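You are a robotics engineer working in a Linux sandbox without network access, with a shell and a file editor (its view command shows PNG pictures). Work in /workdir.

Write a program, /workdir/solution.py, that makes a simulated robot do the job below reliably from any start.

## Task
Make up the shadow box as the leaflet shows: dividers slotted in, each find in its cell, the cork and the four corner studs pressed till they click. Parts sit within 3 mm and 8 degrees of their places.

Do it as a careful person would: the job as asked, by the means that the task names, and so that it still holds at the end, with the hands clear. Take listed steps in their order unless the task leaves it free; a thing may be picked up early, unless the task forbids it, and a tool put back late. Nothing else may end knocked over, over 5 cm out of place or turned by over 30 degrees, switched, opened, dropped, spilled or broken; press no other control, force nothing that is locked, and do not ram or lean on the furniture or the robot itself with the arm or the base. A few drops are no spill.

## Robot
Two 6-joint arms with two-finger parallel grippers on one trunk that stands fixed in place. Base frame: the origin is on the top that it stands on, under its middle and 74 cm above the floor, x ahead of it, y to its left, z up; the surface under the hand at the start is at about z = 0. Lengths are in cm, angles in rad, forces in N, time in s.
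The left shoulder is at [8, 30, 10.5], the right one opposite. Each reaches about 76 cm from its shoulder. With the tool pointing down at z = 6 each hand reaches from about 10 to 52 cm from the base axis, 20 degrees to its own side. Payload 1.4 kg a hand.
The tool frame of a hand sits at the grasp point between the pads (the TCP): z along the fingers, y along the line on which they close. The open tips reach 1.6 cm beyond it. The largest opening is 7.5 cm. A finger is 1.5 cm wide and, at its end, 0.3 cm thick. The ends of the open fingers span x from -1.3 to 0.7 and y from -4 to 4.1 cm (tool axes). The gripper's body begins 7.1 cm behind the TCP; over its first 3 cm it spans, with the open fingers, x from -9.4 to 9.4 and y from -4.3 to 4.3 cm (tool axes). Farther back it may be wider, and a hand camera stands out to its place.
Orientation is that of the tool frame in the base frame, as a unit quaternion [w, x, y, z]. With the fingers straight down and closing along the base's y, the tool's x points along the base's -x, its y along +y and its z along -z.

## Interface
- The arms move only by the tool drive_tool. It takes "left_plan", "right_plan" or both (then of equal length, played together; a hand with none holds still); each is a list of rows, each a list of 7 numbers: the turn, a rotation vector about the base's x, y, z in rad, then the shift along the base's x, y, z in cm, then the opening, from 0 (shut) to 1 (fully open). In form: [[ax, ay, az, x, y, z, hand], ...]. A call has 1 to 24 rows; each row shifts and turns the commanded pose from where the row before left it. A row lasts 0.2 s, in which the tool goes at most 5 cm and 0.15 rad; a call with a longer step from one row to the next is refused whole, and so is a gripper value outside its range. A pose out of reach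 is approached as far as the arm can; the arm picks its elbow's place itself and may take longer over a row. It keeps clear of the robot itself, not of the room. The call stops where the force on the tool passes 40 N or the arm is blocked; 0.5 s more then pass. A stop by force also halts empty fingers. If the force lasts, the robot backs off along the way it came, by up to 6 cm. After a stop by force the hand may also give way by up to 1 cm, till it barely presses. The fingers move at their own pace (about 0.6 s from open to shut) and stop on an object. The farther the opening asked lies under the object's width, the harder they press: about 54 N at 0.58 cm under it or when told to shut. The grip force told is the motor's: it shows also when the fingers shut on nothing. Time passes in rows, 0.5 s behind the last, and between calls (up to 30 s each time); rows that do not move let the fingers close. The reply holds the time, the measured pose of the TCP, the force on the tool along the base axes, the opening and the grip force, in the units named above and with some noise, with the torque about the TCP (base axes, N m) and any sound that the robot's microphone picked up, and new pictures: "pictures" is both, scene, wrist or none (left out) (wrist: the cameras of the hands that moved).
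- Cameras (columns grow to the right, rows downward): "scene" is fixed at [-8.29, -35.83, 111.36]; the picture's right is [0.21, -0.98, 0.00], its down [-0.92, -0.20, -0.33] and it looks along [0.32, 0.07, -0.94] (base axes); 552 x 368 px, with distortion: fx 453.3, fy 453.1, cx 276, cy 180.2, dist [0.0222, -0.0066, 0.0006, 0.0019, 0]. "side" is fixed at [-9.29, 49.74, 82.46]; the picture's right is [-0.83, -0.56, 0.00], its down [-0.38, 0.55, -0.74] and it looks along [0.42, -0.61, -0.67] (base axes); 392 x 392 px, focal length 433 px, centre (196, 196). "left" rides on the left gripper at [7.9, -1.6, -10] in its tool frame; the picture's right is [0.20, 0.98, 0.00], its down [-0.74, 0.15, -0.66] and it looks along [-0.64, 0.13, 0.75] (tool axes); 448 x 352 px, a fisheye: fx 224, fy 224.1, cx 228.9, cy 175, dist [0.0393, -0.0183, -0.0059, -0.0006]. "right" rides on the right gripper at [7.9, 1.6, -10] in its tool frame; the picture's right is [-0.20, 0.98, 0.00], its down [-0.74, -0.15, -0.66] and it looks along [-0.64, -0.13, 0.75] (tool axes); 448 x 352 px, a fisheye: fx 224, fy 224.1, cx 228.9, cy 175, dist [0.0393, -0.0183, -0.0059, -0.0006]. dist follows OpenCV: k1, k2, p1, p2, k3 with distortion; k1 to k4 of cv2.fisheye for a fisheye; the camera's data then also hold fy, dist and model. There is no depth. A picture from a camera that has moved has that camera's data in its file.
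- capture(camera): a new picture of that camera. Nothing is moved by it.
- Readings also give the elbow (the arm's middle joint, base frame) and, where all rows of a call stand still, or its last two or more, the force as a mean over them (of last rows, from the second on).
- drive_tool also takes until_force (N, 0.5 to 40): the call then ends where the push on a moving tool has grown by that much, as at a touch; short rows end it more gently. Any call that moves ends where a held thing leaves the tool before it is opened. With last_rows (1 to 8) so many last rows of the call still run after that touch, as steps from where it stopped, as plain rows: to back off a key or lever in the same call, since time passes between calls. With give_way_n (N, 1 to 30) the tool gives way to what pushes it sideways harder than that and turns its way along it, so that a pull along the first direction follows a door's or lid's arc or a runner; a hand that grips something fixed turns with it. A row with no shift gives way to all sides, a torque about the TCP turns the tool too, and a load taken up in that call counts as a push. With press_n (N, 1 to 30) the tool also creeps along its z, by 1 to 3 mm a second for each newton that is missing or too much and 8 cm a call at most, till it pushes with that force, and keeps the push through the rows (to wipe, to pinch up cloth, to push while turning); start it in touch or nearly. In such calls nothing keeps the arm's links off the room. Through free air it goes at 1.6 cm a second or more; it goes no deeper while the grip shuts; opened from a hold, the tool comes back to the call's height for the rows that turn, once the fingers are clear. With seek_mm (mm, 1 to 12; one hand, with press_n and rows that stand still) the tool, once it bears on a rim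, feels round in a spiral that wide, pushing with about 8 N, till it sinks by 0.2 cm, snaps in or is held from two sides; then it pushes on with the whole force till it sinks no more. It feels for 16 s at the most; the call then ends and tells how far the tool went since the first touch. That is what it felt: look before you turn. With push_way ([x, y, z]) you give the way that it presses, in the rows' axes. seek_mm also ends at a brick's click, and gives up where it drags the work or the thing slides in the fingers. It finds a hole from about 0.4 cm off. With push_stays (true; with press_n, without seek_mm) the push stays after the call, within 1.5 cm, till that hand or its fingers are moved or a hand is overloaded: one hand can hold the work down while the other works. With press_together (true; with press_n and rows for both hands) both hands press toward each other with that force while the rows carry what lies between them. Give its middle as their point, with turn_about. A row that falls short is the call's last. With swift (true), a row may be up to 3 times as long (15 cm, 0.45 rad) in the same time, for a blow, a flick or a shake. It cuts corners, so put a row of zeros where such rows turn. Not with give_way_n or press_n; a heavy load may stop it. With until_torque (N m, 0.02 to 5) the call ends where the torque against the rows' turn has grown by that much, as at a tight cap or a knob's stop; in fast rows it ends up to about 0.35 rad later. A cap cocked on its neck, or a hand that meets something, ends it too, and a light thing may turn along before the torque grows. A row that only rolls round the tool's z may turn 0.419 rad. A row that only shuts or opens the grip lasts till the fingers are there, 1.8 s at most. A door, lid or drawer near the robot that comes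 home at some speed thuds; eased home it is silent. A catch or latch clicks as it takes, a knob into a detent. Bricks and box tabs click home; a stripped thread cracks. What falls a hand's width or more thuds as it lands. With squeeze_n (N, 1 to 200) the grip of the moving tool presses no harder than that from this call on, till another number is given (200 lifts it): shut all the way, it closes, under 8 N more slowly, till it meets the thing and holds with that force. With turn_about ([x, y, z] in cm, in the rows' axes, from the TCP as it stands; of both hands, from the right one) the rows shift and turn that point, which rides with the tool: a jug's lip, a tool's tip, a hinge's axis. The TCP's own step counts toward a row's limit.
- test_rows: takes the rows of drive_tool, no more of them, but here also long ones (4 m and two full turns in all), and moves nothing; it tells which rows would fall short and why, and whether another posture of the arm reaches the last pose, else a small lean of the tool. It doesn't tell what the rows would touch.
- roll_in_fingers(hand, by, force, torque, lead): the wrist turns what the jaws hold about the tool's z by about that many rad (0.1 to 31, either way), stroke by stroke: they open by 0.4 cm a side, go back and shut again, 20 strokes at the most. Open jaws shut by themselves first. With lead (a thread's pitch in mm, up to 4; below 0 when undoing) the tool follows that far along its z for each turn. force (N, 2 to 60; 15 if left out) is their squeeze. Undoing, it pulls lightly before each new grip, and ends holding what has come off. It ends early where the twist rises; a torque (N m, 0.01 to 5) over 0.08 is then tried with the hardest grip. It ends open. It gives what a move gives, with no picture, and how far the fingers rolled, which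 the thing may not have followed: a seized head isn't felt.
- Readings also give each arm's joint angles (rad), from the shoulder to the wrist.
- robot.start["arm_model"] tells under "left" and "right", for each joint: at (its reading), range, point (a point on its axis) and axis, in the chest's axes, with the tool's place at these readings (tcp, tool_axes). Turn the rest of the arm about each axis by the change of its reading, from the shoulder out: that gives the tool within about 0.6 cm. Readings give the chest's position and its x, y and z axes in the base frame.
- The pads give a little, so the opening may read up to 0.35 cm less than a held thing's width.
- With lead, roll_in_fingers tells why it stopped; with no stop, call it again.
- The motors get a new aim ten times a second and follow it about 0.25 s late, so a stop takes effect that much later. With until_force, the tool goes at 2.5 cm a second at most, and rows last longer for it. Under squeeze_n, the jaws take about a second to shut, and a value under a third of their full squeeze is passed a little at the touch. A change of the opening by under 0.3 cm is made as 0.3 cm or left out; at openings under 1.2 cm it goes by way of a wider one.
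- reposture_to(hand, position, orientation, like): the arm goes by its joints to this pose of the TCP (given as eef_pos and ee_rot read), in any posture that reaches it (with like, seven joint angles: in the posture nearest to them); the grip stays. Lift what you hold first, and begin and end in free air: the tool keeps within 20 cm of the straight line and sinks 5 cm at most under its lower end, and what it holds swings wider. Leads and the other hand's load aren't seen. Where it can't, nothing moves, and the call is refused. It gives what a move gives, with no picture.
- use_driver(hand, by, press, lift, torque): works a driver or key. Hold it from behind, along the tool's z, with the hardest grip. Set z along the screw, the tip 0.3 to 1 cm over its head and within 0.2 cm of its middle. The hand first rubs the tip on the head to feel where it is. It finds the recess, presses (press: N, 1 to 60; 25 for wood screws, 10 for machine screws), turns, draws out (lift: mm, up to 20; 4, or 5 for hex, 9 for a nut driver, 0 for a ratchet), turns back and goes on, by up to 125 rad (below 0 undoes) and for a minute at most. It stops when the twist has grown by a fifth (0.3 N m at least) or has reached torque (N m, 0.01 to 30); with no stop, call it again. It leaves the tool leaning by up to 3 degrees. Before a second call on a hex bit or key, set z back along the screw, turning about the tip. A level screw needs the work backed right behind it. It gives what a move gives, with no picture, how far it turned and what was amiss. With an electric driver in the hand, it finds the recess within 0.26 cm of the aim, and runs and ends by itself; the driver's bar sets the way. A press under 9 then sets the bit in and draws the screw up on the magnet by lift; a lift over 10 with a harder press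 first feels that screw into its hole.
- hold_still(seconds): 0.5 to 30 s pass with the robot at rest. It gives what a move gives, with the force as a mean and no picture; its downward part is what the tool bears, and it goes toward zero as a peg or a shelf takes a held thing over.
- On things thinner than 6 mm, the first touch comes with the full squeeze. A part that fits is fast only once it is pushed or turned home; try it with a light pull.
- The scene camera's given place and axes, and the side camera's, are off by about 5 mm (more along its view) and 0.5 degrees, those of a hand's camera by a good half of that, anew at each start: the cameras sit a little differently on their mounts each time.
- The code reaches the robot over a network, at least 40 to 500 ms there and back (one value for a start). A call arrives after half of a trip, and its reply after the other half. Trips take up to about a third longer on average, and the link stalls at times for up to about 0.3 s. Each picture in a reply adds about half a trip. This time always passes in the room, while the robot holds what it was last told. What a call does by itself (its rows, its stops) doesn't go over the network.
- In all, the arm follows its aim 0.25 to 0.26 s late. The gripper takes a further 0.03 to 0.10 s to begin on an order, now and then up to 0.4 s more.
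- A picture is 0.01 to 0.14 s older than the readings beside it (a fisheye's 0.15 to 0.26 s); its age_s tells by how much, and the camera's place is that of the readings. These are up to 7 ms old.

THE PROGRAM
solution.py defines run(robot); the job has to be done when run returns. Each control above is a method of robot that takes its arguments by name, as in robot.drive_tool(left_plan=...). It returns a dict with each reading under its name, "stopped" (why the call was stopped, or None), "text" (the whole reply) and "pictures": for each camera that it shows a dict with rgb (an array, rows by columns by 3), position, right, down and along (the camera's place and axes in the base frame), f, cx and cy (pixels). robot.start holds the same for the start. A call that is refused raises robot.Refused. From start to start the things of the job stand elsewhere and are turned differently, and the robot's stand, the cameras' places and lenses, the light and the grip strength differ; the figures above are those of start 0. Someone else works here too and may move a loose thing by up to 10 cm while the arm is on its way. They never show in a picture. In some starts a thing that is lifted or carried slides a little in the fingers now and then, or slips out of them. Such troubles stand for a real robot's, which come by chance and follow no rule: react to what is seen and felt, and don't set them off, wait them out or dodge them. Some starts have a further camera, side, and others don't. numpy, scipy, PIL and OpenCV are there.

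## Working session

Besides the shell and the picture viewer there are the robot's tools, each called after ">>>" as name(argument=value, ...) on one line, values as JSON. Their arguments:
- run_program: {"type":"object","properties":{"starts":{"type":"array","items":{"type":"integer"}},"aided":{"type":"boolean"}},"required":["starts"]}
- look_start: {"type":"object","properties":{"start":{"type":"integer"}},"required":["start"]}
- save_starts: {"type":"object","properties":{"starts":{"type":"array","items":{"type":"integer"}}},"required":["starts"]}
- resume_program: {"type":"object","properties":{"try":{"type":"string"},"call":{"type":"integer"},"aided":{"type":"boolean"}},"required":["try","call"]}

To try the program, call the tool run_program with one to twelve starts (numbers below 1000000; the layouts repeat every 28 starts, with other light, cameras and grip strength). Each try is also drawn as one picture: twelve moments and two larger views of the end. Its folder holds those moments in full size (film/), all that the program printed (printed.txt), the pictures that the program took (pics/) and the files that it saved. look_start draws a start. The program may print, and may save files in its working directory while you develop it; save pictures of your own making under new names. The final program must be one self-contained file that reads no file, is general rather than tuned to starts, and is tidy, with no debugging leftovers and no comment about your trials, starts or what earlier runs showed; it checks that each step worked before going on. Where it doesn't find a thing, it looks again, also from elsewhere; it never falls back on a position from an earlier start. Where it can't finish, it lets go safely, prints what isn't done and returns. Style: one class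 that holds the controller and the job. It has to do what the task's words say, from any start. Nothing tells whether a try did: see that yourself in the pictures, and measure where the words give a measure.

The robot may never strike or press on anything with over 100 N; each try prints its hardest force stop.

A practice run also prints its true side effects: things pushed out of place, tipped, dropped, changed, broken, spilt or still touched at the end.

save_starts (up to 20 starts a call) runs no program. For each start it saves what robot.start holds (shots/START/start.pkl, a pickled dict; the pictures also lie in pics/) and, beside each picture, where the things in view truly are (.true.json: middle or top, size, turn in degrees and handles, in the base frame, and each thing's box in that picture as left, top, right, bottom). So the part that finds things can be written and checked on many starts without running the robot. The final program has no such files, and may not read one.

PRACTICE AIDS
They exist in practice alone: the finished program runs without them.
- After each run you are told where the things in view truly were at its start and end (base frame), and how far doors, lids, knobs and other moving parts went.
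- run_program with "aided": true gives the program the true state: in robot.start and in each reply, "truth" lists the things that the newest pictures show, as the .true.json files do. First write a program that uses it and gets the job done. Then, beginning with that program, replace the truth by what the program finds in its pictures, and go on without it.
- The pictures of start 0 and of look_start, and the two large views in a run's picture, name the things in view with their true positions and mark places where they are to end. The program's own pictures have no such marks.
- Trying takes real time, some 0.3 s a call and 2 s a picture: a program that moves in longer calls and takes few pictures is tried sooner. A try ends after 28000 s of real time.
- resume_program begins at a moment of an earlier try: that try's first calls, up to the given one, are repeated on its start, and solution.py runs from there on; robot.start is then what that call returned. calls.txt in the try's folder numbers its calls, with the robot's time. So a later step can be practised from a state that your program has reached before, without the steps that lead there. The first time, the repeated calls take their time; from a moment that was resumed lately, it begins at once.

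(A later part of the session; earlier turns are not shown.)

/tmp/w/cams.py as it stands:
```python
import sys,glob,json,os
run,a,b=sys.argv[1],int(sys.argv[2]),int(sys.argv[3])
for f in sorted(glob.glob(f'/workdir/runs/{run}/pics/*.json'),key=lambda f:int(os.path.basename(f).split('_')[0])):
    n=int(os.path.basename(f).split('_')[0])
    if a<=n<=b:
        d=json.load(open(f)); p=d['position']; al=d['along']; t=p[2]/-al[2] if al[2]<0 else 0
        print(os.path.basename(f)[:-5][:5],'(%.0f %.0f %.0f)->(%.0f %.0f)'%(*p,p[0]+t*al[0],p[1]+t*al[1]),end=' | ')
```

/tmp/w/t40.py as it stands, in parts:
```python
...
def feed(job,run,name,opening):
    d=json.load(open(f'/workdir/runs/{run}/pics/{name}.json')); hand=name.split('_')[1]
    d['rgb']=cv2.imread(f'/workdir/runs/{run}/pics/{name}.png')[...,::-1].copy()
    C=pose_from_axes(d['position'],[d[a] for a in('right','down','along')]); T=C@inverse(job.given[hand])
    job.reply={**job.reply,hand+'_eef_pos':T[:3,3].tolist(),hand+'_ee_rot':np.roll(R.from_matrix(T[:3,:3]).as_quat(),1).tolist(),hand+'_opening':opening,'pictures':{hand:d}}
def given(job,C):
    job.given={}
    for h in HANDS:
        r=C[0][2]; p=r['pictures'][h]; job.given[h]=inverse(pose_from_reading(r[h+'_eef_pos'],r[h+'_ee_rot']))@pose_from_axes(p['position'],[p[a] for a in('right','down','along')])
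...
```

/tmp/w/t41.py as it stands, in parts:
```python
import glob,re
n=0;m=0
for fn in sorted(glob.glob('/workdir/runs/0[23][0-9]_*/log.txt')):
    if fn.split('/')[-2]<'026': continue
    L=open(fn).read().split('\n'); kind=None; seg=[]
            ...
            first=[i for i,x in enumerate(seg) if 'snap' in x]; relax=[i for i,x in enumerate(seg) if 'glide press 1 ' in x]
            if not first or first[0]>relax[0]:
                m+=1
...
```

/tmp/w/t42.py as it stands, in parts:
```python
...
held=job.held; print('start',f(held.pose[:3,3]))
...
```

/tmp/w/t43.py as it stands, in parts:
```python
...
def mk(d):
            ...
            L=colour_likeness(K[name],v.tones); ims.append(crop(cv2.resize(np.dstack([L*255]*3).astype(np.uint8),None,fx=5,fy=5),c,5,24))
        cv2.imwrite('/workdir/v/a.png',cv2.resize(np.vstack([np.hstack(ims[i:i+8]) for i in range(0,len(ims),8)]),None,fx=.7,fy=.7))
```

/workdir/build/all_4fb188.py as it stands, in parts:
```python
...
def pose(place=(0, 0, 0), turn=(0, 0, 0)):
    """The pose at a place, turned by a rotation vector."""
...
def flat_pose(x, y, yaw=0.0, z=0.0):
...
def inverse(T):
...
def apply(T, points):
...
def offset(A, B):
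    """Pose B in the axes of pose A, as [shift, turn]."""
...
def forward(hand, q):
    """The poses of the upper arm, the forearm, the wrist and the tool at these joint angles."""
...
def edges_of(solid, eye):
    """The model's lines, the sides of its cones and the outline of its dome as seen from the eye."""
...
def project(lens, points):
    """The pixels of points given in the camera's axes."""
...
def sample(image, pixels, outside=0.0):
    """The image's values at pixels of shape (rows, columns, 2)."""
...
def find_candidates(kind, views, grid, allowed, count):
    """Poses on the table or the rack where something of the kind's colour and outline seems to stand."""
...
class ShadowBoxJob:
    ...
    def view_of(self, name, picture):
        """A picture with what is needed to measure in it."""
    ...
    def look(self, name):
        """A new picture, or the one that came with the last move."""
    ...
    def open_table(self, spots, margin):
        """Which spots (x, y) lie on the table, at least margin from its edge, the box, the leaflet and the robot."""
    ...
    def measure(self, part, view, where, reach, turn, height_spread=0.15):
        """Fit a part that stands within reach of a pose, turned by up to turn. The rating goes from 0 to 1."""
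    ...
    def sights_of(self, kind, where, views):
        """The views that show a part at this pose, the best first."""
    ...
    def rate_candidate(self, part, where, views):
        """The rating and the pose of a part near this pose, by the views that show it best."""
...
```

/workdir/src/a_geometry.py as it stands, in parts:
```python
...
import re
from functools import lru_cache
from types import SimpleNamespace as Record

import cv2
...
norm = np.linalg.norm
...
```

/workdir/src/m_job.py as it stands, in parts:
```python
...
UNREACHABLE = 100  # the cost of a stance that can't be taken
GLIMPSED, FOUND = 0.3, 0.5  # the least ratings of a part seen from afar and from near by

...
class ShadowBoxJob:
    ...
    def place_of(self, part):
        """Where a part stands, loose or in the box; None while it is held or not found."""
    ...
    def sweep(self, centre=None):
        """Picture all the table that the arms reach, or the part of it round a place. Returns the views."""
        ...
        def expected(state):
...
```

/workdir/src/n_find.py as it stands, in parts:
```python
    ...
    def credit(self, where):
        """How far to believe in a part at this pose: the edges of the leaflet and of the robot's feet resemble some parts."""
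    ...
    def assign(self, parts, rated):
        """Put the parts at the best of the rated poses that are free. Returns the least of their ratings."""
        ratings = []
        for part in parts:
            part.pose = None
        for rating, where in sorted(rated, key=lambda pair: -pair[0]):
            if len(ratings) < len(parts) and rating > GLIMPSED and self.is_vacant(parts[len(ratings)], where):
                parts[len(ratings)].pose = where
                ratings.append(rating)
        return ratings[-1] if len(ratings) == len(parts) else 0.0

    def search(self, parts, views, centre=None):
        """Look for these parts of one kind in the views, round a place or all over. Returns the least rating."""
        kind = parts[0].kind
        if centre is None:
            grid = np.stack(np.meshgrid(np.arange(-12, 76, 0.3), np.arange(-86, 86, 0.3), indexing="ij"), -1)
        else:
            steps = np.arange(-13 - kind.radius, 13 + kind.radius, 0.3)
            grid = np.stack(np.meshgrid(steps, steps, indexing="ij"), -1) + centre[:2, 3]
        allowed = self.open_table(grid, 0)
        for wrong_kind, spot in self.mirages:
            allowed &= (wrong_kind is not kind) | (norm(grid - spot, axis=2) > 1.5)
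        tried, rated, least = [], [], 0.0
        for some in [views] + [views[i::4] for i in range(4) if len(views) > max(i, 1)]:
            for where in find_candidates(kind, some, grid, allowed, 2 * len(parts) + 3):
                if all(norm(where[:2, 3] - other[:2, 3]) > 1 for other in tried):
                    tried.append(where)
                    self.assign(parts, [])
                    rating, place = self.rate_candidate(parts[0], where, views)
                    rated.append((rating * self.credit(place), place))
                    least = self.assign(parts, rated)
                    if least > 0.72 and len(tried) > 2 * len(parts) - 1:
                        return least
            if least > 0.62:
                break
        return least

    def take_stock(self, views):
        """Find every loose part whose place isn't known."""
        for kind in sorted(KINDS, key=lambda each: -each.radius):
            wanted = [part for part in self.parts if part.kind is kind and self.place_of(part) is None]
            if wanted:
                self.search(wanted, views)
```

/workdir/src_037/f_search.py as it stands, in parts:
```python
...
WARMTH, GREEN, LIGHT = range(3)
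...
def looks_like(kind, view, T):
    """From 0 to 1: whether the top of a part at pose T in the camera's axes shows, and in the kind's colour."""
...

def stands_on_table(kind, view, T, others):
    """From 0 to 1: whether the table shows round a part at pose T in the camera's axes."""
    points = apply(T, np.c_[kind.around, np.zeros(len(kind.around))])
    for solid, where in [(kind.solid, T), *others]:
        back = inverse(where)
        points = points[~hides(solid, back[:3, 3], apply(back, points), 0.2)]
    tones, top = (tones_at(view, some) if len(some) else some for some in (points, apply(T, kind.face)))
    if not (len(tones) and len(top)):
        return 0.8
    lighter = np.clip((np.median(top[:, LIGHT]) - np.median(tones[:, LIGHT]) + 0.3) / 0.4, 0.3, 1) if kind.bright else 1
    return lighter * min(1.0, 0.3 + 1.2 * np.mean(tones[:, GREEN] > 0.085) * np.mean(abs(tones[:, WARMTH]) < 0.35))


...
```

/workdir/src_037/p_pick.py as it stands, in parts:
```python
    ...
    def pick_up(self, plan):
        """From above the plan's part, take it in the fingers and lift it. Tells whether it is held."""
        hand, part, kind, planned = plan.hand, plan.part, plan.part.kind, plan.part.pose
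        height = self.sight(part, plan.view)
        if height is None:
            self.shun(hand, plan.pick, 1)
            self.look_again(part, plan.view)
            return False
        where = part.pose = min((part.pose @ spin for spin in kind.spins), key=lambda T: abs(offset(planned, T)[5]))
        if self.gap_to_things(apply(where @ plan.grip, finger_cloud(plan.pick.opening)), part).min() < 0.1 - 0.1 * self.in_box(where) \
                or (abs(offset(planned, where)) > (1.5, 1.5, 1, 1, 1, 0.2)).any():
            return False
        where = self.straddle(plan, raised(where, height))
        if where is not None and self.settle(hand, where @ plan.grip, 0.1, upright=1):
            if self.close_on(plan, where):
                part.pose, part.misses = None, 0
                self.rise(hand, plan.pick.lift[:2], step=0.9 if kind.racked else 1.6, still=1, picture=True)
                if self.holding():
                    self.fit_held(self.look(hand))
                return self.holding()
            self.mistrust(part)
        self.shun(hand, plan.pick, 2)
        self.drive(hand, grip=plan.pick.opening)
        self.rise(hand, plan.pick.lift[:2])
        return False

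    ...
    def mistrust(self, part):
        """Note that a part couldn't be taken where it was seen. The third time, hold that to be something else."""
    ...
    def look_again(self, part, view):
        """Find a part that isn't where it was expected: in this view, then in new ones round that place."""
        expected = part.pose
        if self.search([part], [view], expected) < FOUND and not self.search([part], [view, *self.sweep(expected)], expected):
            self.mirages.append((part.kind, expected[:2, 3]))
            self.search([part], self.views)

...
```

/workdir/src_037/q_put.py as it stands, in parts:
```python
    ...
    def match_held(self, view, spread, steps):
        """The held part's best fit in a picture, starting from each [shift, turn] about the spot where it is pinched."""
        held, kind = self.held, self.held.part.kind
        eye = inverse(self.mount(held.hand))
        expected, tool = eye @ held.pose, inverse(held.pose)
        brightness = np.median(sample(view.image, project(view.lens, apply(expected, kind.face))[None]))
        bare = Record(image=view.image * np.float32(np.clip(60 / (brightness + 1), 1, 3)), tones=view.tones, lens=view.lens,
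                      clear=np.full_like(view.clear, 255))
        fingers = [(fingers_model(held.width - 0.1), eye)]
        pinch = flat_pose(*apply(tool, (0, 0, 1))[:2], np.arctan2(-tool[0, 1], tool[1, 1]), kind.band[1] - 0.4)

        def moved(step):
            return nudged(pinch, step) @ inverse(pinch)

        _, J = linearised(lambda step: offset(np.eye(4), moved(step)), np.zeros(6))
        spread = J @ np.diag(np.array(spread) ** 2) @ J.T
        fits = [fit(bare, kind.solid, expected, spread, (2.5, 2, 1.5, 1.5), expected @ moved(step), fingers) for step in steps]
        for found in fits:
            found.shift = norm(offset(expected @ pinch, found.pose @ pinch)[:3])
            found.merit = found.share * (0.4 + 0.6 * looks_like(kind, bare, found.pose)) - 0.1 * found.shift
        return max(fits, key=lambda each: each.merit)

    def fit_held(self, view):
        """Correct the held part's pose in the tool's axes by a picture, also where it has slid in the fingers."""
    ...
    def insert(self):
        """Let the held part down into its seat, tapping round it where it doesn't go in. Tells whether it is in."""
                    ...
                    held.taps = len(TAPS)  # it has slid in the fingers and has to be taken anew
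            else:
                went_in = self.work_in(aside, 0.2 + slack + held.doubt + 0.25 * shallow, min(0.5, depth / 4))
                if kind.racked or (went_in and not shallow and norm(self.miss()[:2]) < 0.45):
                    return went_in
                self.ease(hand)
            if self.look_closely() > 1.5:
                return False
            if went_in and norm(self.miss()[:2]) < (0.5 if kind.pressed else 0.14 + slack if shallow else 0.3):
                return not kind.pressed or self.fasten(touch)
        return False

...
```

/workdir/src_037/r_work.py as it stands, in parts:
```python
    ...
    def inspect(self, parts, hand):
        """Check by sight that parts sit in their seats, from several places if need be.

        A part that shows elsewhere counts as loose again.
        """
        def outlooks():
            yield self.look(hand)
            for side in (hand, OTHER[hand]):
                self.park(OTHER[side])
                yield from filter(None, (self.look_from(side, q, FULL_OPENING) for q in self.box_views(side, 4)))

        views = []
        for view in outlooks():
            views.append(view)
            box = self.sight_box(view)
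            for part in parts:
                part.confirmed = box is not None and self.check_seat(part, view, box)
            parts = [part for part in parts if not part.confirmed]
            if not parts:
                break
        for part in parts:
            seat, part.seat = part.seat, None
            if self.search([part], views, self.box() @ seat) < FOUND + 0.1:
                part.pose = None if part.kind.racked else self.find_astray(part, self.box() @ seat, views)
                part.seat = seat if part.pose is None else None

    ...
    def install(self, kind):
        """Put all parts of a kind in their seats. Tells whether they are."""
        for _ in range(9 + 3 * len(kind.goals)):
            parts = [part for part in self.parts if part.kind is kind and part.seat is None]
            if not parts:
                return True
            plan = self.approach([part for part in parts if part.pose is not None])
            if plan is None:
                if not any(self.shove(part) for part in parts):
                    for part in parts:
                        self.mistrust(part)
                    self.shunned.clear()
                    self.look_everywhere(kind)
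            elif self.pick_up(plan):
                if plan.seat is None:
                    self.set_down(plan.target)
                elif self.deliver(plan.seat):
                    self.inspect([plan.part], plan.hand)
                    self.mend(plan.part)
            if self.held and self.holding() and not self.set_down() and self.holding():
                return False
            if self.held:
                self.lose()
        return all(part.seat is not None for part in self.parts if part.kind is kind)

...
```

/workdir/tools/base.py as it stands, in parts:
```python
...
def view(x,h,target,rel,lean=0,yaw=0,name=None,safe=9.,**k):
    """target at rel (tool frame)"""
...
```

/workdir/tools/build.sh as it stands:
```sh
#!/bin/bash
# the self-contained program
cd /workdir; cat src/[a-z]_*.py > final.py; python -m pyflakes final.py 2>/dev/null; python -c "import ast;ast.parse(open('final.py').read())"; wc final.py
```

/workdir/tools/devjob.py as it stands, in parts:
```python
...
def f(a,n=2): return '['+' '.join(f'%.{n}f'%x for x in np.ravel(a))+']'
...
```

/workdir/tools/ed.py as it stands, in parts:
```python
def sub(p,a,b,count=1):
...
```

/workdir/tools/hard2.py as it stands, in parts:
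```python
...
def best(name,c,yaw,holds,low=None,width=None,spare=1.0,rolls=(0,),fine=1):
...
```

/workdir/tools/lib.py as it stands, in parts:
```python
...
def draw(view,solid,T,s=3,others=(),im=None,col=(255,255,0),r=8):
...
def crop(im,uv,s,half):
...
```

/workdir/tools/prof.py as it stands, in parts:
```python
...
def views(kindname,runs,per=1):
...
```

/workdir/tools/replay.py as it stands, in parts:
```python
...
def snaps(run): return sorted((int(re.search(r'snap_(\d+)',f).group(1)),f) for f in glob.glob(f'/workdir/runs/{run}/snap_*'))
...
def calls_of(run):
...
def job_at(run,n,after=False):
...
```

```bash
cd /workdir; python - <<'E'
import sys; sys.path.insert(0,'tools')
from ed import sub
sub('src/f_search.py','''def stands_on_table(''','''def stands_out(kind, view, T):
    """From 0 to 1: whether the picture is yellower within the outline of a cork or stud at pose T than round it."""
    rim = cv2.convexHull(project(view.lens, apply(T, edges_of(kind.solid, inverse(T)[:3, 3])[:, :3])).astype(np.float32))[:, 0]
    middle = (rim.min(0) + rim.max(0)) / 2
    tones = sample(view.tones, middle + (rim - middle) * np.array([0.55, 0.8, 1.2, 1.45])[:, None, None])
    yellow = np.clip((tones[..., GREEN] + tones[..., WARMTH] / 2 - 0.3) / 0.17, 0, 1)
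    return np.clip((yellow[:2].mean() - yellow[2:].mean() - 0.3) / 0.45, 0, 1)


def stands_on_table(''')
sub('src/q_put.py','''            found.merit = found.share * (0.4 + 0.6 * looks_like(kind, bare, found.pose)) - 0.1 * found.shift
''','''            likeness = (stands_out if kind.pressed else looks_like)(kind, bare, found.pose)
            found.merit = found.share * (0.4 + 0.6 * likeness) - 0.1 * found.shift
''')
E
python /tmp/w/t42.py
cat > /tmp/w/t46.py <<'E'
exec(open('/tmp/w/t43.py').read().split("if __name__")[0])
from multiprocessing import Pool
from itertools import groupby
G=[list(g) for _,g in groupby(D,key=lambda d:(d['run'],d['grasp']))]
def one(g):
    k=K[g[0]['kind']]; job=object.__new__(ShadowBoxJob); out=[]; so=[]
    job.held=Record(part=Record(kind=k),hand=g[0]['hand'],width=k.holds[0][0],pose=inverse(g[0]['eye'])@g[0]['T'],doubt=0.,taps=0)
    for d in g:
        job.mount=lambda h:inverse(d['eye']); v=mk(d); b=job.held.pose; job.held.doubt=0; job.fit_held(v); L=inverse(d['eye'])@d['T']
        so.append(stands_out(k,v,d['eye']@job.held.pose))
        if job.held.doubt or norm(L[:3,3]-job.held.pose[:3,3])>.15: out.append('%d%s moved %.2f vs log %.2f out %.2f'%(d['n'],' SLID' if job.held.doubt else '',norm(b[:3,3]-job.held.pose[:3,3]),norm(L[:3,3]-job.held.pose[:3,3]),so[-1]))
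    return (g[0]['run'],k.name,out,so)
if __name__=='__main__':
    A={}
    with Pool(2) as P:
        for r,k,o,so in P.imap(one,G):
            A.setdefault(k,[]).extend(so)
            if o: print(r,k,o)
    for k in A: print(k,np.percentile(A[k],[0,1,5,25,50]).round(2))
E
time python /tmp/w/t46.py
```

```text
start [-0.36 0.00 1.70]
595
   merit 0.92 share 0.92 n 12 shift 0.01 [-0.36 -0.00 1.70] along 0.00 across 0.01
598
   merit 0.63 share 0.64 n 7 shift 0.03 [-0.39 -0.00 1.69] along 0.01 across 0.03
600
   merit 0.75 share 0.75 n 9 shift 0.01 [-0.37 -0.01 1.70] along 0.00 across 0.01
603
   merit 0.58 share 0.58 n 7 shift 0.01 [-0.37 -0.00 1.69] along 0.00 across 0.01
   merit 0.66 share 0.67 n 8 shift 0.06 [-0.40 -0.01 1.65] along -0.02 across 0.06
608
   merit 0.71 share 0.71 n 10 shift 0.01 [-0.38 -0.00 1.69] along 0.00 across 0.01
619
   merit 0.78 share 0.79 n 11 shift 0.03 [-0.39 0.00 1.69] along 0.01 across 0.03
032_start161 cork ['219 moved 0.01 vs log 0.43 out 0.45']
032_start162 cork ['238 moved 0.02 vs log 0.30 out 1.00', '240 moved 0.01 vs log 0.31 out 1.00']
032_start173 corner stud ['497 moved 0.06 vs log 0.15 out 1.00']
033_start164 corner stud ['495 moved 0.04 vs log 0.27 out 1.00', '497 moved 0.01 vs log 0.28 out 1.00']
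033_start181 cork ['331 moved 0.00 vs log 0.15 out 0.89']
034_start206 corner stud ['540 SLID moved 0.37 vs log 0.03 out 1.00']
034_start209 corner stud ['452 moved 0.02 vs log 0.52 out 1.00']
035_start218 cork ['262 moved 0.02 vs log 0.56 out 1.00', '264 moved 0.00 vs log 0.57 out 1.00', '267 moved 0.04 vs log 0.57 out 1.00']
035_start222 cork ['225 SLID moved 0.05 vs log 0.02 out 1.00']
035_start227 cork ['222 SLID moved 0.25 vs log 0.26 out 0.57']
036_start229 corner stud ['488 moved 0.02 vs log 0.20 out 1.00']
036_start233 corner stud ['507 moved 0.19 vs log 0.25 out 1.00', '509 SLID moved 0.31 vs log 0.05 out 1.00']
029_start114 corner stud ['535 SLID moved 0.29 vs log 0.07 out 1.00']
029_start121 corner stud ['485 SLID moved 0.13 vs log 0.01 out 1.00']
029_start124 corner stud ['665 SLID moved 0.55 vs log 0.38 out 0.95', '676 moved 0.05 vs log 0.38 out 0.81']
cork [0.43 0.46 0.61 0.89 1.  ]
corner stud [0.31 0.88 1.   1.   1.  ]
real	1m3.110s
user	1m59.120s
sys	0m3.236s
```

```bash
cd /workdir; cat > /tmp/w/t47.py <<'E'
exec(open('/tmp/w/t43.py').read().split("if __name__")[0])
from itertools import groupby
G=[list(g) for _,g in groupby(D,key=lambda d:(d['run'],d['grasp']))]
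EV=[('032_start161',219),('032_start162',238),('033_start164',495),('035_start227',222),('036_start229',488),('036_start233',507)]
rows=[]
for run,n in EV:
    g=[g for g in G if g[0]['run']==run and any(d['n']==n for d in g)][0]; i=[j for j,d in enumerate(g) if d['n']==n][0]
    k=K[g[0]['kind']]; job=object.__new__(ShadowBoxJob); ims=[]
    job.held=Record(part=Record(kind=k),hand=g[0]['hand'],width=k.holds[0][0],pose=inverse(g[0]['eye'])@g[0]['T'],doubt=0.,taps=0)
    print(run,[d['n'] for d in g])
    for j,d in enumerate(g):
        job.mount=lambda h:inverse(d['eye']); v=mk(d); job.fit_held(v)
        if i-1<=j<=i+1:
            v.image=v.image*1.6; im=draw(v,k.solid,d['T'],5,col=(0,0,255),r=6); draw(v,k.solid,d['eye']@job.held.pose,5,im=im,r=6); im=crop(im,project(v.lens,apply(d['eye'],(0,0,1.4))),5,22)
            cv2.putText(im,'%s %d'%(run[9:],d['n']),(3,14),0,.5,(255,255,255),1); ims.append(im)
    while len(ims)<3: ims.append(ims[0]*0)
    rows.append(np.hstack(ims))
cv2.imwrite('/workdir/v/a.png',np.vstack([np.hstack(rows[i:i+2]) for i in(0,2,4)]))
E
python /tmp/w/t47.py
```

```text
032_start161 [217, 219, 221, 223]
032_start162 [234, 236, 238, 240]
033_start164 [493, 495, 497, 500, 506]
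035_start227 [217, 219, 222]
036_start229 [483, 486, 488]
036_start233 [505, 507, 509]
```

View /workdir/v/a.png

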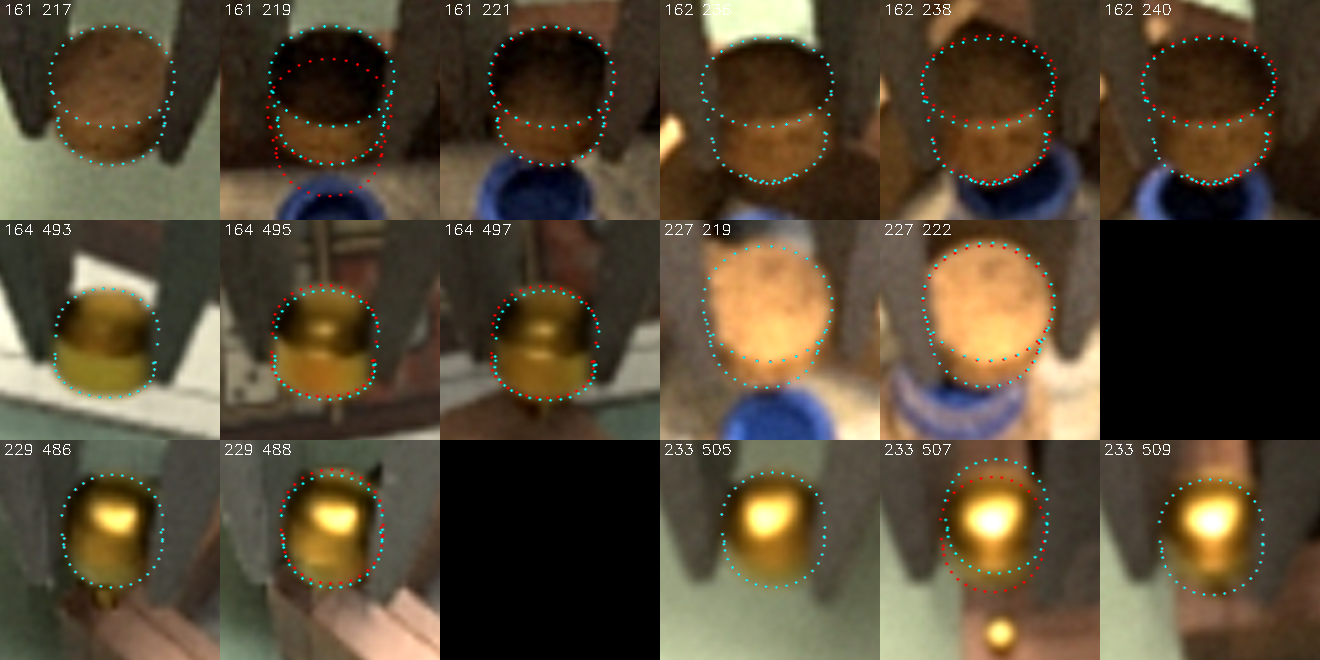

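```bash
cd /workdir; python - <<'E'
import sys; sys.path.insert(0,'tools')
from ed import sub
sub('src/q_put.py','''            found.merit = found.share * (0.4 + 0.6 * likeness) - 0.1 * found.shift
''','''            found.merit = found.share * (0.4 + 0.6 * likeness) - 0.1 * found.shift - 0.4 * kind.pressed * min(found.shift, 0.2)
''')
E
python /tmp/w/t46.py; sed -i 's/if not first or first\[0\]>relax\[0\]:/if relax and (not first or first[0]>relax[0]):/; s/kind==.corner stud.:/kind in("corner stud","cork"):/; s/print(fn.split(.\/.)\[-2\],/print(fn.split("\/")[-2],kind[:4],/' /tmp/w/t41.py; python /tmp/w/t41.py | cut -c1-170 | tail -22
```

```text
032_start161 cork ['219 moved 0.01 vs log 0.43 out 0.45']
032_start162 cork ['238 moved 0.02 vs log 0.30 out 1.00', '240 moved 0.01 vs log 0.31 out 1.00']
032_start173 corner stud ['497 moved 0.06 vs log 0.15 out 1.00']
033_start164 corner stud ['495 moved 0.04 vs log 0.27 out 1.00', '497 moved 0.01 vs log 0.28 out 1.00']
033_start181 cork ['331 moved 0.00 vs log 0.15 out 0.89']
034_start206 corner stud ['540 SLID moved 0.37 vs log 0.03 out 1.00']
034_start209 corner stud ['452 moved 0.02 vs log 0.52 out 1.00']
035_start218 cork ['262 moved 0.02 vs log 0.56 out 1.00', '264 moved 0.00 vs log 0.57 out 1.00', '267 moved 0.04 vs log 0.57 out 1.00']
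035_start222 cork ['225 SLID moved 0.05 vs log 0.02 out 1.00']
036_start229 corner stud ['488 moved 0.02 vs log 0.20 out 1.00']
029_start114 corner stud ['535 SLID moved 0.29 vs log 0.07 out 1.00']
029_start124 corner stud ['665 moved 0.00 vs log 0.22 out 0.00', '676 moved 0.00 vs log 0.26 out 0.13']
cork [0.43 0.46 0.61 0.89 1.  ]
corner stud [0.   0.86 1.   1.   1.  ]
034_start210 corn p1 [-0.03 0.01 0.08] look [-0.02 0.03 0.15] SNAP p1 [0.11 0.06 0.37]  True True
034_start212 corn p1 [-0.15 0.05 -0.14] look [-0.16 -0.04 -0.11] SNAP  True True
034_start213 corn p1 [-0.12 -0.14 -0.11] look [-0.18 0.04 -0.09] SNAP  True True
034_start214 corn p1 [-0.02 0.13 0.04] look [0.02 -0.02 0.05] SNAP  True True
034_start214 corn p1 [-0.09 -0.05 -0.07] look [-0.08 0.05 -0.04] SNAP  True True
034_start214 corn p1 [-0.02 -0.01 -0.02] look [-0.05 0.04 -0.02] SNAP p1 [0.04 0.03 0.08]  True True
035_start218 corn p1 [0.03 0.07 0.12] look [-0.03 -0.02 0.14] SNAP p1 [-0.05 -0.06 0.15]  True True
035_start223 corn p1 [0.04 -0.05 -0.01] look [-0.01 -0.00 0.03] SNAP  True True
035_start223 corn p1 [-0.03 -0.08 -0.03] look [-0.06 0.03 -0.02] SNAP  True True
035_start226 corn p1 [-0.08 0.01 -0.09] look [-0.11 -0.01 -0.04] SNAP  True True
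035_start226 corn p1 [0.01 0.02 0.44] look [0.03 0.14 0.49] tap p1 [-0.14 0.13 -0.09] look [-0.13 0.05 -0.07] SNAP  True True
036_start216 corn p1 [-0.08 0.02 -0.06] look [-0.07 0.03 -0.04] SNAP  True True
036_start226 corn p1 [-0.08 0.06 -0.01] look [-0.00 -0.02 0.02] SNAP  True True
036_start228 corn p1 [-0.03 -0.00 -0.04] look [-0.05 -0.04 -0.02] SNAP  True True
036_start229 corn p1 [-0.07 0.08 0.01] look [-0.05 -0.05 0.02] SNAP  True True
036_start230 corn p1 [-0.06 -0.04 0.03] look [-0.12 -0.03 0.02] SNAP  True True
036_start231 corn p1 [-0.03 -0.04 -0.09] look [-0.08 -0.09 -0.02] SNAP  True True
036_start232 corn p1 [-0.22 0.02 -0.08] look [-0.25 0.07 -0.06] SNAP  True True
036_start233 corn p1 [-0.01 -0.01 -0.01] look [-0.03 -0.02 0.03] SNAP  True True
038_start244 corn p1 [0.00 0.05 0.03] look [-0.03 -0.01 0.07] SNAP  True True
038_start246 corn p1 [0.03 0.05 0.05] look [-0.00 -0.02 0.02] SNAP  True True
407 38
```

```bash
cd /workdir; python - <<'E'
import sys; sys.path.insert(0,'tools')
from ed import sub
sub('src/q_put.py','''- 0.1 * found.shift - 0.4 * kind.pressed * min(found.shift, 0.2)
''','''- 0.1 * found.shift + 0.4 * kind.pressed * max(0.0, 0.2 - found.shift)
''')
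sub('src/q_put.py','''< (0.5 if kind.pressed else 0.14 + slack if shallow else 0.3):''','''< (0.14 + slack if shallow else 0.3):''')
sub('src/n_find.py','''        """Find every loose part whose place isn't known."""
        for kind in sorted(KINDS, key=lambda each: -each.radius):
            wanted = [part for part in self.parts if part.kind is kind and self.place_of(part) is None]
            if wanted:
                self.search(wanted, views)
''','''        """Find every loose part whose place isn't known. Those that show plainly have the first claim to a place."""
        for least in (PLAIN, 0):
            for kind in sorted(KINDS, key=lambda each: -each.radius):
                wanted = [part for part in self.parts if part.kind is kind and self.place_of(part) is None]
                if wanted and self.search(wanted, views) < least * (not kind.racked):
                    self.assign(wanted, [])
''')
sub('src/n_find.py','if least > 0.62:','if least > PLAIN:')
sub('src/m_job.py','''GLIMPSED, FOUND = 0.3, 0.5  # the least ratings of a part seen from afar and from near by''','''GLIMPSED, FOUND, PLAIN = 0.3, 0.5, 0.62  # the least ratings of a part seen from afar, from near by, and beyond doubt''')
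sub('src/p_pick.py','''            self.look_again(part, plan.view)
            return False
''','''            self.look_again(part, plan.view)
            if part.pose is not None and norm(offset(planned, part.pose)[:2]) < 2:
                self.mistrust(part)
            return False
''')
sub('src/p_pick.py','''                    part.pose = None
        self.take_stock(self.views)
''','''                    part.pose = None
        self.take_stock(self.views)
        if any(part.kind is kind and self.place_of(part) is None for part in self.parts):
            self.mirages.clear()
''')
sub('src/r_work.py','for _ in range(9 + 3 * len(kind.goals)):','for _ in range(13 + 3 * len(kind.goals)):')
E
python /tmp/w/t46.py | tail -8; cat tools/caltest.py | head -30; time python tools/stocktest.py 038
```

```text
034_start209 corner stud ['452 moved 0.02 vs log 0.52 out 1.00']
035_start218 cork ['262 moved 0.02 vs log 0.56 out 1.00', '264 moved 0.00 vs log 0.57 out 1.00', '267 moved 0.04 vs log 0.57 out 1.00']
035_start222 cork ['225 SLID moved 0.05 vs log 0.02 out 1.00']
036_start229 corner stud ['488 moved 0.02 vs log 0.20 out 1.00']
029_start114 corner stud ['535 moved 0.01 vs log 0.22 out 1.00', '537 moved 0.06 vs log 0.24 out 1.00']
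029_start124 corner stud ['665 SLID moved 0.55 vs log 0.38 out 0.95', '676 moved 0.05 vs log 0.38 out 0.81']
cork [0.43 0.46 0.61 0.89 1.  ]
corner stud [0.31 0.88 1.   1.   1.  ]
# caltest.py RUN [first close call, last] : redo the calibration from a run's pictures
from replay import *
def load(run,last):
    C=calls_of(run); job=ShadowBoxJob(Record(start=C[0][2])); job.robot=None
    job.views=[job.view_of(n,p) for n,p in C[0][2]['pictures'].items()]
    for v in job.views: v.n=0
    for n in range(1,last+1):
        if C[n][2].get('pictures'): v=view_at(job,run,n); v.n=n; job.views.append(v)
    return job
if __name__=='__main__':
    run,a,b=sys.argv[1],int(sys.argv[2]),int(sys.argv[3]); job=load(run,b); close=[v for v in job.views if v.n>=a]
    print(job.calibrate(close),job.state[BOX_STATE])
    for h in HANDS: print(h,job.state[ERRORS[h]],job.state[MOUNT[h]])
    ims=[]
    for v in job.best_of_box([v for v in job.views if v.hand]):
        f=job.fit_box(v); print(v.n,v.hand,'share %.2f n %d'%(f.share,f.count),'surprise %.0f'%surprise(f.clue,job.state),f.clue[0](job.state))
        if v.n>=a: ims.append(cv2.resize(draw(v,BOX,f.pose,2,r=6),None,fx=.55,fy=.55,interpolation=cv2.INTER_AREA)[::-1,::-1])
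    while len(ims)%3: ims.append(ims[0]*0)
    cv2.imwrite('/workdir/v/a.png',np.vstack([np.hstack(ims[i:i+3]) for i in range(0,len(ims),3)]))
038_start244 cpu 35
038_start246 cpu 63 | mask  0.57,0.26
real	1m4.482s
user	1m39.738s
sys	0m1.651s
```

```bash
cd /workdir; cat > /tmp/w/t48.py <<'E'
exec(open('/tmp/w/t40.py').read().split("if __name__")[0])
run='038_start246'; C=calls_of(run); n0=snaps(run)[0][0]; job=job_at(run,n0+1); job.reply=C[0][2]; given(job,C)
names=sorted([os.path.basename(x)[:-5] for x in glob.glob('/workdir/runs/037_start246/pics/*.json')]); names=[n for n in names if 0<int(n[:3])<=n0+8 and n[4:] in HANDS]
park={h:forward(h,PARKED)[3] for h in HANDS}; views=[]
for nm in names:
    h=nm[4:]; T=park[OTHER[h]]; job.reply={**job.reply,OTHER[h]+'_eef_pos':T[:3,3].tolist(),OTHER[h]+'_ee_rot':np.roll(R.from_matrix(T[:3,:3]).as_quat(),1).tolist()}
    feed(job,'037_start246',nm,7.5); views.append(job.look(h))
print(len(views),names[-3:])
for p in job.parts: p.pose=None
old=job.search
def search(parts,*a):
    r=old(parts,*a); print(parts[0].kind.name,'%.2f'%r,[p.pose is not None and f(p.pose[:2,3],0) for p in parts]); return r
job.search=search; job.take_stock(views[:-1])
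E
python /tmp/w/t48.py
```

```text
17 ['050_left', '053_left', '055_left']
long divider 0.87 ['[23 38]']
short divider 0.90 ['[26 38]', '[31 38]', '[35 38]']
domino 0.94 ['[29 -18]']
mask 0.45 ['[51 -18]']
large cog 0.57 ['[7 -16]']
large bead 0.88 ['[40 -12]']
teal spool 0.85 ['[33 -37]']
red spool 0.90 ['[12 7]']
small cog 0.80 ['[9 -3]']
small bead 0.90 ['[39 -6]']
bottle 0.75 ['[14 -12]']
thimble 0.76 ['[40 28]']
cork 0.83 ['[19 -29]']
corner stud 0.98 ['[40 10]', '[29 29]', '[41 45]', '[12 21]']
mask 0.45 ['[51 -18]']
large cog 0.57 ['[7 -16]']
```

```bash
cd /workdir; cat > /tmp/w/t49.py <<'E'
exec(open('/tmp/w/t48.py').read().split("old=job.search")[0])
P={p.kind.name:p for p in job.parts}
job.reply=C[0][2]; v0=[job.view_of(h,C[0][2]['pictures'][h]) for h in HANDS]
for V in(views[:-1],v0+views[:-1],v0+views[:-2]):
    print(len(V),[ '%.2f'%job.rate_candidate(P[k],flat_pose(*w),V)[0] for k in('small cog','thimble') for w in((39.7,28.3),(8.6,-2.3))])
    grid = np.stack(np.meshgrid(np.arange(-12, 76, 0.3), np.arange(-86, 86, 0.3), indexing="ij"), -1); al=job.open_table(grid,0)
    print([f(w[:2,3],0) for w in find_candidates(P['small cog'].kind,V,grid,al,5)])
    print([ '%.2f'%job.measure(P['small cog'],v,flat_pose(39.7,28.3),1.3,np.pi).rating for v in job.sights_of(P['small cog'].kind,flat_pose(39.7,28.3),V)],[ '%.2f'%job.measure(P['small cog'],v,flat_pose(8.6,-2.3),1.3,np.pi).rating for v in job.sights_of(P['small cog'].kind,flat_pose(8.6,-2.3),V)])
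print(names)
E
python /tmp/w/t49.py; python /tmp/w/cams.py 037_start246 1 60
```

```text
17 ['050_left', '053_left', '055_left']
16 ['0.27', '0.75', '0.76', '0.47']
['[9 -3]', '[52 -17]', '[30 -19]', '[28 -18]', '[40 28]']
['0.29', '0.34', '0.04'] ['0.93', '0.82', '0.00']
18 ['0.35', '0.75', '0.91', '0.47']
['[9 -3]', '[52 -17]', '[30 -19]', '[28 -18]', '[40 28]']
['0.37', '0.29', '0.34', '0.04'] ['0.93', '0.82', '0.00']
17 ['0.35', '0.75', '0.91', '0.47']
['[9 -3]', '[52 -17]', '[30 -19]', '[28 -18]', '[40 28]']
['0.37', '0.29', '0.34', '0.04'] ['0.93', '0.82', '0.00']
['005_left', '007_left', '010_left', '012_left', '017_left', '019_left', '025_right', '028_right', '030_right', '033_right', '036_right', '038_right', '041_right', '043_right', '050_left', '053_left', '055_left']
005_l (41 34 26)->(44 24) | 007_l (28 57 27)->(37 52) | 010_l (8 51 27)->(18 51) | 012_l (27 2 27)->(19 -6) | 017_l (25 5 27)->(29 16) | 019_l (41 46 27)->(32 52) | 025_r (25 -40 27)->(31 -30) | 028_r (34 -34 27)->(37 -24) | 030_r (32 -20 27)->(29 -9) | 033_r (21 5 27)->(28 -4) | 036_r (25 10 21)->(30 3) | 038_r (18 2 20)->(30 1) | 041_r (22 0 18)->(32 12) | 043_r (27 -2 21)->(21 4) | 050_l (20 16 21)->(30 23) | 053_l (42 5 21)->(43 13) | 055_l (37 25 20)->(45 16) | 058_l (20 14 21)->(14 8) | 
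```

```bash
cd /workdir; python /tmp/w/cams.py 037_start246 58 355 | sed 's/->([^)]*)//g' | cut -c1-2500
```

```text
058_l (20 14 21) | 064_r (25 10 21) | 071_l (24 31 19) | 074_l (24 32 14) | 077_l (24 31 19) | 081_l (25 17 19) | 084_l (25 17 17) | 099_l (25 17 18) | 103_l (27 28 19) | 105_l (27 28 14) | 108_l (27 28 18) | 110_l (18 2 19) | 113_l (18 2 17) | 121_l (18 2 17) | 123_l (32 32 19) | 125_l (32 32 14) | 129_l (32 32 18) | 131_l (20 14 19) | 133_l (20 14 17) | 144_l (20 15 17) | 147_l (36 31 19) | 149_l (36 32 14) | 152_l (36 32 18) | 154_l (21 8 19) | 157_l (21 9 17) | 167_l (21 9 18) | 169_l (7 -15 19) | 171_l (7 -15 12) | 178_l (7 -15 18) | 180_l (28 16 19) | 182_l (28 16 15) | 192_l (29 16 18) | 197_r (26 -34 20) | 200_r (26 -33 12) | 205_r (25 -33 19) | 207_r (17 1 19) | 210_r (17 1 17) | 216_r (17 1 18) | 220_l (9 14 20) | 223_l (9 14 12) | 227_l (9 15 19) | 229_l (21 18 19) | 231_l (21 18 16) | 240_l (22 18 18) | 244_r (13 -21 18) | 247_r (13 -21 11) | 251_r (13 -21 17) | 253_r (23 1 17) | 255_r (24 1 15) | 268_r (24 0 16) | 270_r (29 -17 15) | 272_r (29 -17 8) | 273_r (29 -17 8) | 280_r (29 -17 14) | 282_r (23 7 15) | 285_r (23 8 13) | 295_r (23 7 15) | 353_l (9 -4 11) | 355_l (9 -4 6) | 
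```

```bash
cd /workdir; awk '$1>=288 && $1<=356 {printf "%s:%s:%s ", $1,$2,substr($4,1,4)}' runs/037_start246/calls.txt; echo; grep -n "PLAN large cog" -A6 runs/038_start246/log.txt | cut -c1-140 | head -50; ls runs/037_start246/pics | grep png | sed -n '72,90p' | tr '\n' ' '
```

```text
288:523.2:test 289:523.4:test 290:529.2:test 291:529.4:test 292:529.7:test 293:529.9:test 294:530.1:test 295:530.4:test 296:530.6:test 297:530.8:test 298:531.1:test 299:531.4:test 300:531.6:test 301:531.8:test 302:532.1:test 303:532.4:test 304:532.6:test 305:532.8:test 306:533.1:test 307:537.6:test 308:543.3:driv 309:543.6:test 310:543.8:test 311:549.3:driv 312:551.6:driv 313:553.7:driv 314:555.5:driv 315:557.5:driv 316:559.5:driv 317:561.2:driv 318:561.8:test 319:564.9:driv 320:567.2:driv 321:567.4:capt 322:569.6:driv 323:571.7:driv 324:573.9:driv 325:575.1:driv 326:576.1:driv 327:577.8:driv 328:578.4:test 329:583.1:driv 330:585.4:driv 331:587.3:driv 332:589.0:driv 333:590.2:driv 334:592.3:driv 335:594.2:driv 336:596.1:driv 337:598.0:driv 338:600.0:driv 339:602.3:driv 340:604.0:driv 341:604.4:test 342:607.5:driv 343:609.7:driv 344:610.0:capt 345:612.1:driv 346:613.8:driv 347:615.4:driv 348:616.2:driv 349:617.4:driv 350:619.0:driv 351:619.5:test 352:623.8:driv 353:624.8:test 354:627.3:driv 355:627.7:test 356:629.4:driv 
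225:#261 t518 PLAN large cog right lean 10  cost 4.3 w3.4/4.7 lead 0 gap 1.3 from [7 -16] to [32 2] 
226-#263 t522  measure large cog 0.88 [-0.19 0.10 0.38 0.01]
227-#264 t524  settle True n 1 err [-0.03 -0.17 -0.09] 
228-#265 t526  glide feel_table  err [-0.03 0.06 0.35] F [0 -1 3] 
229-#265 t526  table -0.2
230-#267 t530  settle True n 2 err [-0.01 0.11 -0.00] 
231-#268 t532  close True 3.24 21.2 [-0.01 -0.02 0.08]
270_right.png 272_right.png 273_right.png 280_right.png 282_right.png 285_right.png 295_right.png 353_left.png 355_left.png 358_left.png 361_left.png 363_left.png 369_left.png 371_left.png 374_left.png 375_left.png 383_left.png 385_left.png 387_left.png 
```

```bash
cd /workdir; for r in 038_start246 038_start244 037_start244 037_start246 037_start235; do echo $r $(tail -1 runs/$r/calls.txt) $(ls runs/$r/pics | sort -n | tail -1) $(wc -l < runs/$r/calls.txt); done; sed -n '275,312p' runs/037_start246/calls.txt | awk '{printf "%s:%s:%s ", $1,$2,substr($4,1,4)}'; echo; ls -l --time-style=full-iso runs/037_start246/pics/{285,295}_right.png runs/037_start246/pics/353_left.png | cut -c30-; awk '$4=="capture"{printf "%s ",$1}' runs/037_start246/calls.txt; echo;  ls runs/037_start246/pics | grep png | cut -c1-3 | tr '\n' ' ' | cut -c1-400
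```

```text
038_start246 500 945.1 s drive_tool 549_left.png 500
038_start244 558 962.9 s drive_tool 606_left.png 558
037_start244 965 1817.0 s drive_tool 1026_right.png 965
037_start246 435 782.9 s drive_tool 480_left.png 435
037_start235 469 822.9 s drive_tool 515_left.png 469
275:519.8:test 276:520.0:test 277:520.2:test 278:520.5:test 279:520.8:test 280:521.0:test 281:521.3:test 282:521.7:test 283:521.9:test 284:522.2:test 285:522.4:test 286:522.7:test 287:522.9:test 288:523.2:test 289:523.4:test 290:529.2:test 291:529.4:test 292:529.7:test 293:529.9:test 294:530.1:test 295:530.4:test 296:530.6:test 297:530.8:test 298:531.1:test 299:531.4:test 300:531.6:test 301:531.8:test 302:532.1:test 303:532.4:test 304:532.6:test 305:532.8:test 306:533.1:test 307:537.6:test 308:543.3:driv 309:543.6:test 310:543.8:test 311:549.3:driv 312:551.6:driv 
71 1970-01-01 00:00:00.000000000 +0000 runs/037_start246/pics/285_right.png
76 1970-01-01 00:00:00.000000000 +0000 runs/037_start246/pics/295_right.png
09 1970-01-01 00:00:00.000000000 +0000 runs/037_start246/pics/353_left.png
56 64 82 89 100 107 121 128 151 176 196 218 246 321 344 
000 000 000 000 005 007 010 012 017 019 025 028 030 033 036 038 041 043 050 053 055 058 064 071 074 077 081 084 099 103 105 108 110 113 121 123 125 129 131 133 144 147 149 152 154 157 167 169 171 178 180 182 192 197 200 205 207 210 216 220 223 227 229 231 240 244 247 251 253 255 268 270 272 273 280 282 285 295 353 355 358 361 363 369 371 374 375 383 385 387 393 395 398 400 403 405 407 410 412 414 
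```

```bash
cd /workdir; python - <<'E'
import sys; sys.path.insert(0,'tools')
from ed import between,sub
s=open('src/n_find.py').read(); i=s.index('    def take_stock')
open('src/n_find.py','w').write(s[:i]+'''    def take_stock(self, views):
        """Find every loose part whose place isn't known. Those that show more plainly have the first claim to a place."""
        doubtful = []
        for kind in sorted(KINDS, key=lambda each: -each.radius):
            wanted = [part for part in self.parts if part.kind is kind and self.place_of(part) is None]
            rating = self.search(wanted, views) if wanted else 1
            if rating < PLAIN and not kind.racked:
                self.assign(wanted, [])
                doubtful.append((rating, wanted))
        for _, wanted in sorted(doubtful, key=lambda pair: -pair[0]):
            self.search(wanted, views)
''')
E
cat > /tmp/w/t49.py <<'E'
exec(open('/tmp/w/t48.py').read().split("old=job.search")[0])
P={p.kind.name:p for p in job.parts}
job.reply=C[0][2]; v0=[job.view_of(h,C[0][2]['pictures'][h]) for h in HANDS]; V=v0+views
for k in('domino','mask','small cog','thimble'): print(k,[ '%.2f'%job.rate_candidate(P[k],flat_pose(*w),V)[0] for w in((39.7,28.3),(8.6,-2.3),(51.1,-17.7),(28.5,-17.7))])
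E
python /tmp/w/t49.py; time python tools/stocktest.py 036 035
```

```text
17 ['050_left', '053_left', '055_left']
domino ['0.05', '0.11', '0.15', '0.94']
mask ['0.08', '0.33', '0.52', '0.54']
small cog ['0.38', '0.75', '0.13', '0.37']
thimble ['0.94', '0.47', '0.50', '0.30']
036_start216 cpu 30
036_start217 cpu 31 | large cog  0.65,0.59
036_start218 cpu 37
036_start226 cpu 40
036_start227 cpu 61 | thimble off 13 at 38,-9 0.61,0.55 | mask NONE 0.30,0.24
036_start228 cpu 30
036_start229 cpu 29
036_start230 cpu 28
036_start231 cpu 27
036_start232 cpu 27 | corner stud  0.99,0.83,0.75
036_start233 cpu 25
036_start234 cpu 33 | teal spool  0.58,0.00
035_start216 cpu 25
035_start217 cpu 61 | large cog  0.68,0.53 | mask  0.58,0.18
035_start218 cpu 33
035_start219 cpu 36
035_start220 cpu 36
035_start221 cpu 38
035_start222 cpu 37
035_start223 cpu 33
035_start224 cpu 27
035_start225 cpu 34
035_start226 cpu 60 | mask  0.58,0.30
035_start227 cpu 67 | thimble  0.56,0.38
real	7m53.740s
user	14m53.050s
sys	0m15.889s
```

```bash
cd /workdir; python - <<'E'
import sys; sys.path.insert(0,'tools')
from ed import between,sub
s=open('src/n_find.py').read(); i=s.index('    def search(')
open('src/n_find.py','w').write(s[:i]+'''    def candidates(self, parts, views, centre=None):
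        """Ratings and poses of what the views show like these parts of one kind, round a place or all over."""
        kind = parts[0].kind
        if centre is None:
            grid = np.stack(np.meshgrid(np.arange(-12, 76, 0.3), np.arange(-86, 86, 0.3), indexing="ij"), -1)
        else:
            steps = np.arange(-13 - kind.radius, 13 + kind.radius, 0.3)
            grid = np.stack(np.meshgrid(steps, steps, indexing="ij"), -1) + centre[:2, 3]
        allowed = self.open_table(grid, 0)
        for wrong_kind, spot in self.mirages:
            allowed &= (wrong_kind is not kind) | (norm(grid - spot, axis=2) > 1.5)
        tried, rated, least = [], [], 0.0
        for some in [views] + [views[i::4] for i in range(4) if len(views) > max(i, 1)]:
            for where in find_candidates(kind, some, grid, allowed, 2 * len(parts) + 3):
                if all(norm(where[:2, 3] - other[:2, 3]) > 1 for other in tried):
                    tried.append(where)
                    self.assign(parts, [])
                    rating, place = self.rate_candidate(parts[0], where, views)
                    rated.append((rating * self.credit(place), place))
                    least = self.assign(parts, rated)
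                    if least > PLAIN and len(tried) > 2 * len(parts) - 1:
                        return rated
            if least > PLAIN - 0.1:
                break
        return rated

    def search(self, part, views, centre=None):
        """Look for a part in the views, round a place or all over. Returns its rating."""
        return self.assign([part], self.candidates([part], views, centre))

    def take_stock(self, views):
        """Find every loose part whose place isn't known. Doubtful ones share out the places left so that all suit best."""
        def claim(order):
            for parts, _ in order:
                self.assign(parts, [])
            return sum(self.assign(parts, rated) for parts, rated in order)

        doubtful = []
        for kind in sorted(KINDS, key=lambda each: -each.radius):
            wanted = [part for part in self.parts if part.kind is kind and self.place_of(part) is None]
            found = self.candidates(wanted, views) if wanted else []
            if found and self.assign(wanted, found) < PLAIN and not kind.racked:
                self.assign(wanted, [])
                doubtful.append((wanted, found))
        claim(max(islice(permutations(doubtful), 120), key=claim))
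''')
sub('src/m_job.py','0.3, 0.5, 0.62  #','0.3, 0.5, 0.72  #')
sub('src/a_geometry.py','from functools import lru_cache\n','from functools import lru_cache\nfrom itertools import islice, permutations\n')
sub('src/p_pick.py','''        if self.search([part], [view], expected) < FOUND and not self.search([part], [view, *self.sweep(expected)], expected):
            self.mirages.append((part.kind, expected[:2, 3]))
            self.search([part], self.views)''','''        if self.search(part, [view], expected) < FOUND and not self.search(part, [view, *self.sweep(expected)], expected):
            self.mirages.append((part.kind, expected[:2, 3]))
            self.search(part, self.views)''')
sub('src/r_work.py','self.search([part], views,','self.search(part, views,')
E
grep -n "search(" src/*.py tools/devjob.py tools/sol_forced.py | cut -c1-150; time python tools/stocktest.py 036_start227 035_start227 035_start217 036_start217 035_start226 038_start246
```

```text
src/m_job.py:154:            short = re.search(r"out of reach\D*(\d+)", self.reply["text"])
src/n_find.py:113:    def search(self, part, views, centre=None):
src/p_pick.py:168:        if self.search(part, [view], expected) < FOUND and not self.search(part, [view, *self.sweep(expected)], expected):
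src/p_pick.py:170:            self.search(part, self.views)
src/r_work.py:39:            if self.search(part, views, self.box() @ seat) < FOUND + 0.1:
036_start227 cpu 44 | thimble  0.61,0.55 | mask  0.60,0.35
035_start227 cpu 44 | thimble  0.60,0.56
035_start217 cpu 41 | large cog  0.68,0.53 | mask  0.58,0.30
036_start217 cpu 30 | large cog  0.65,0.59
035_start226 cpu 39 | mask  0.58,0.30
038_start246 cpu 40 | mask  0.57,0.41
real	2m8.962s
user	4m1.426s
sys	0m3.272s
```

```bash
cd /workdir; tools/build.sh; cp -r src src_039; cp tools/sol_full.py solution.py
```

```text
  2272  16080 126017 final.py
```

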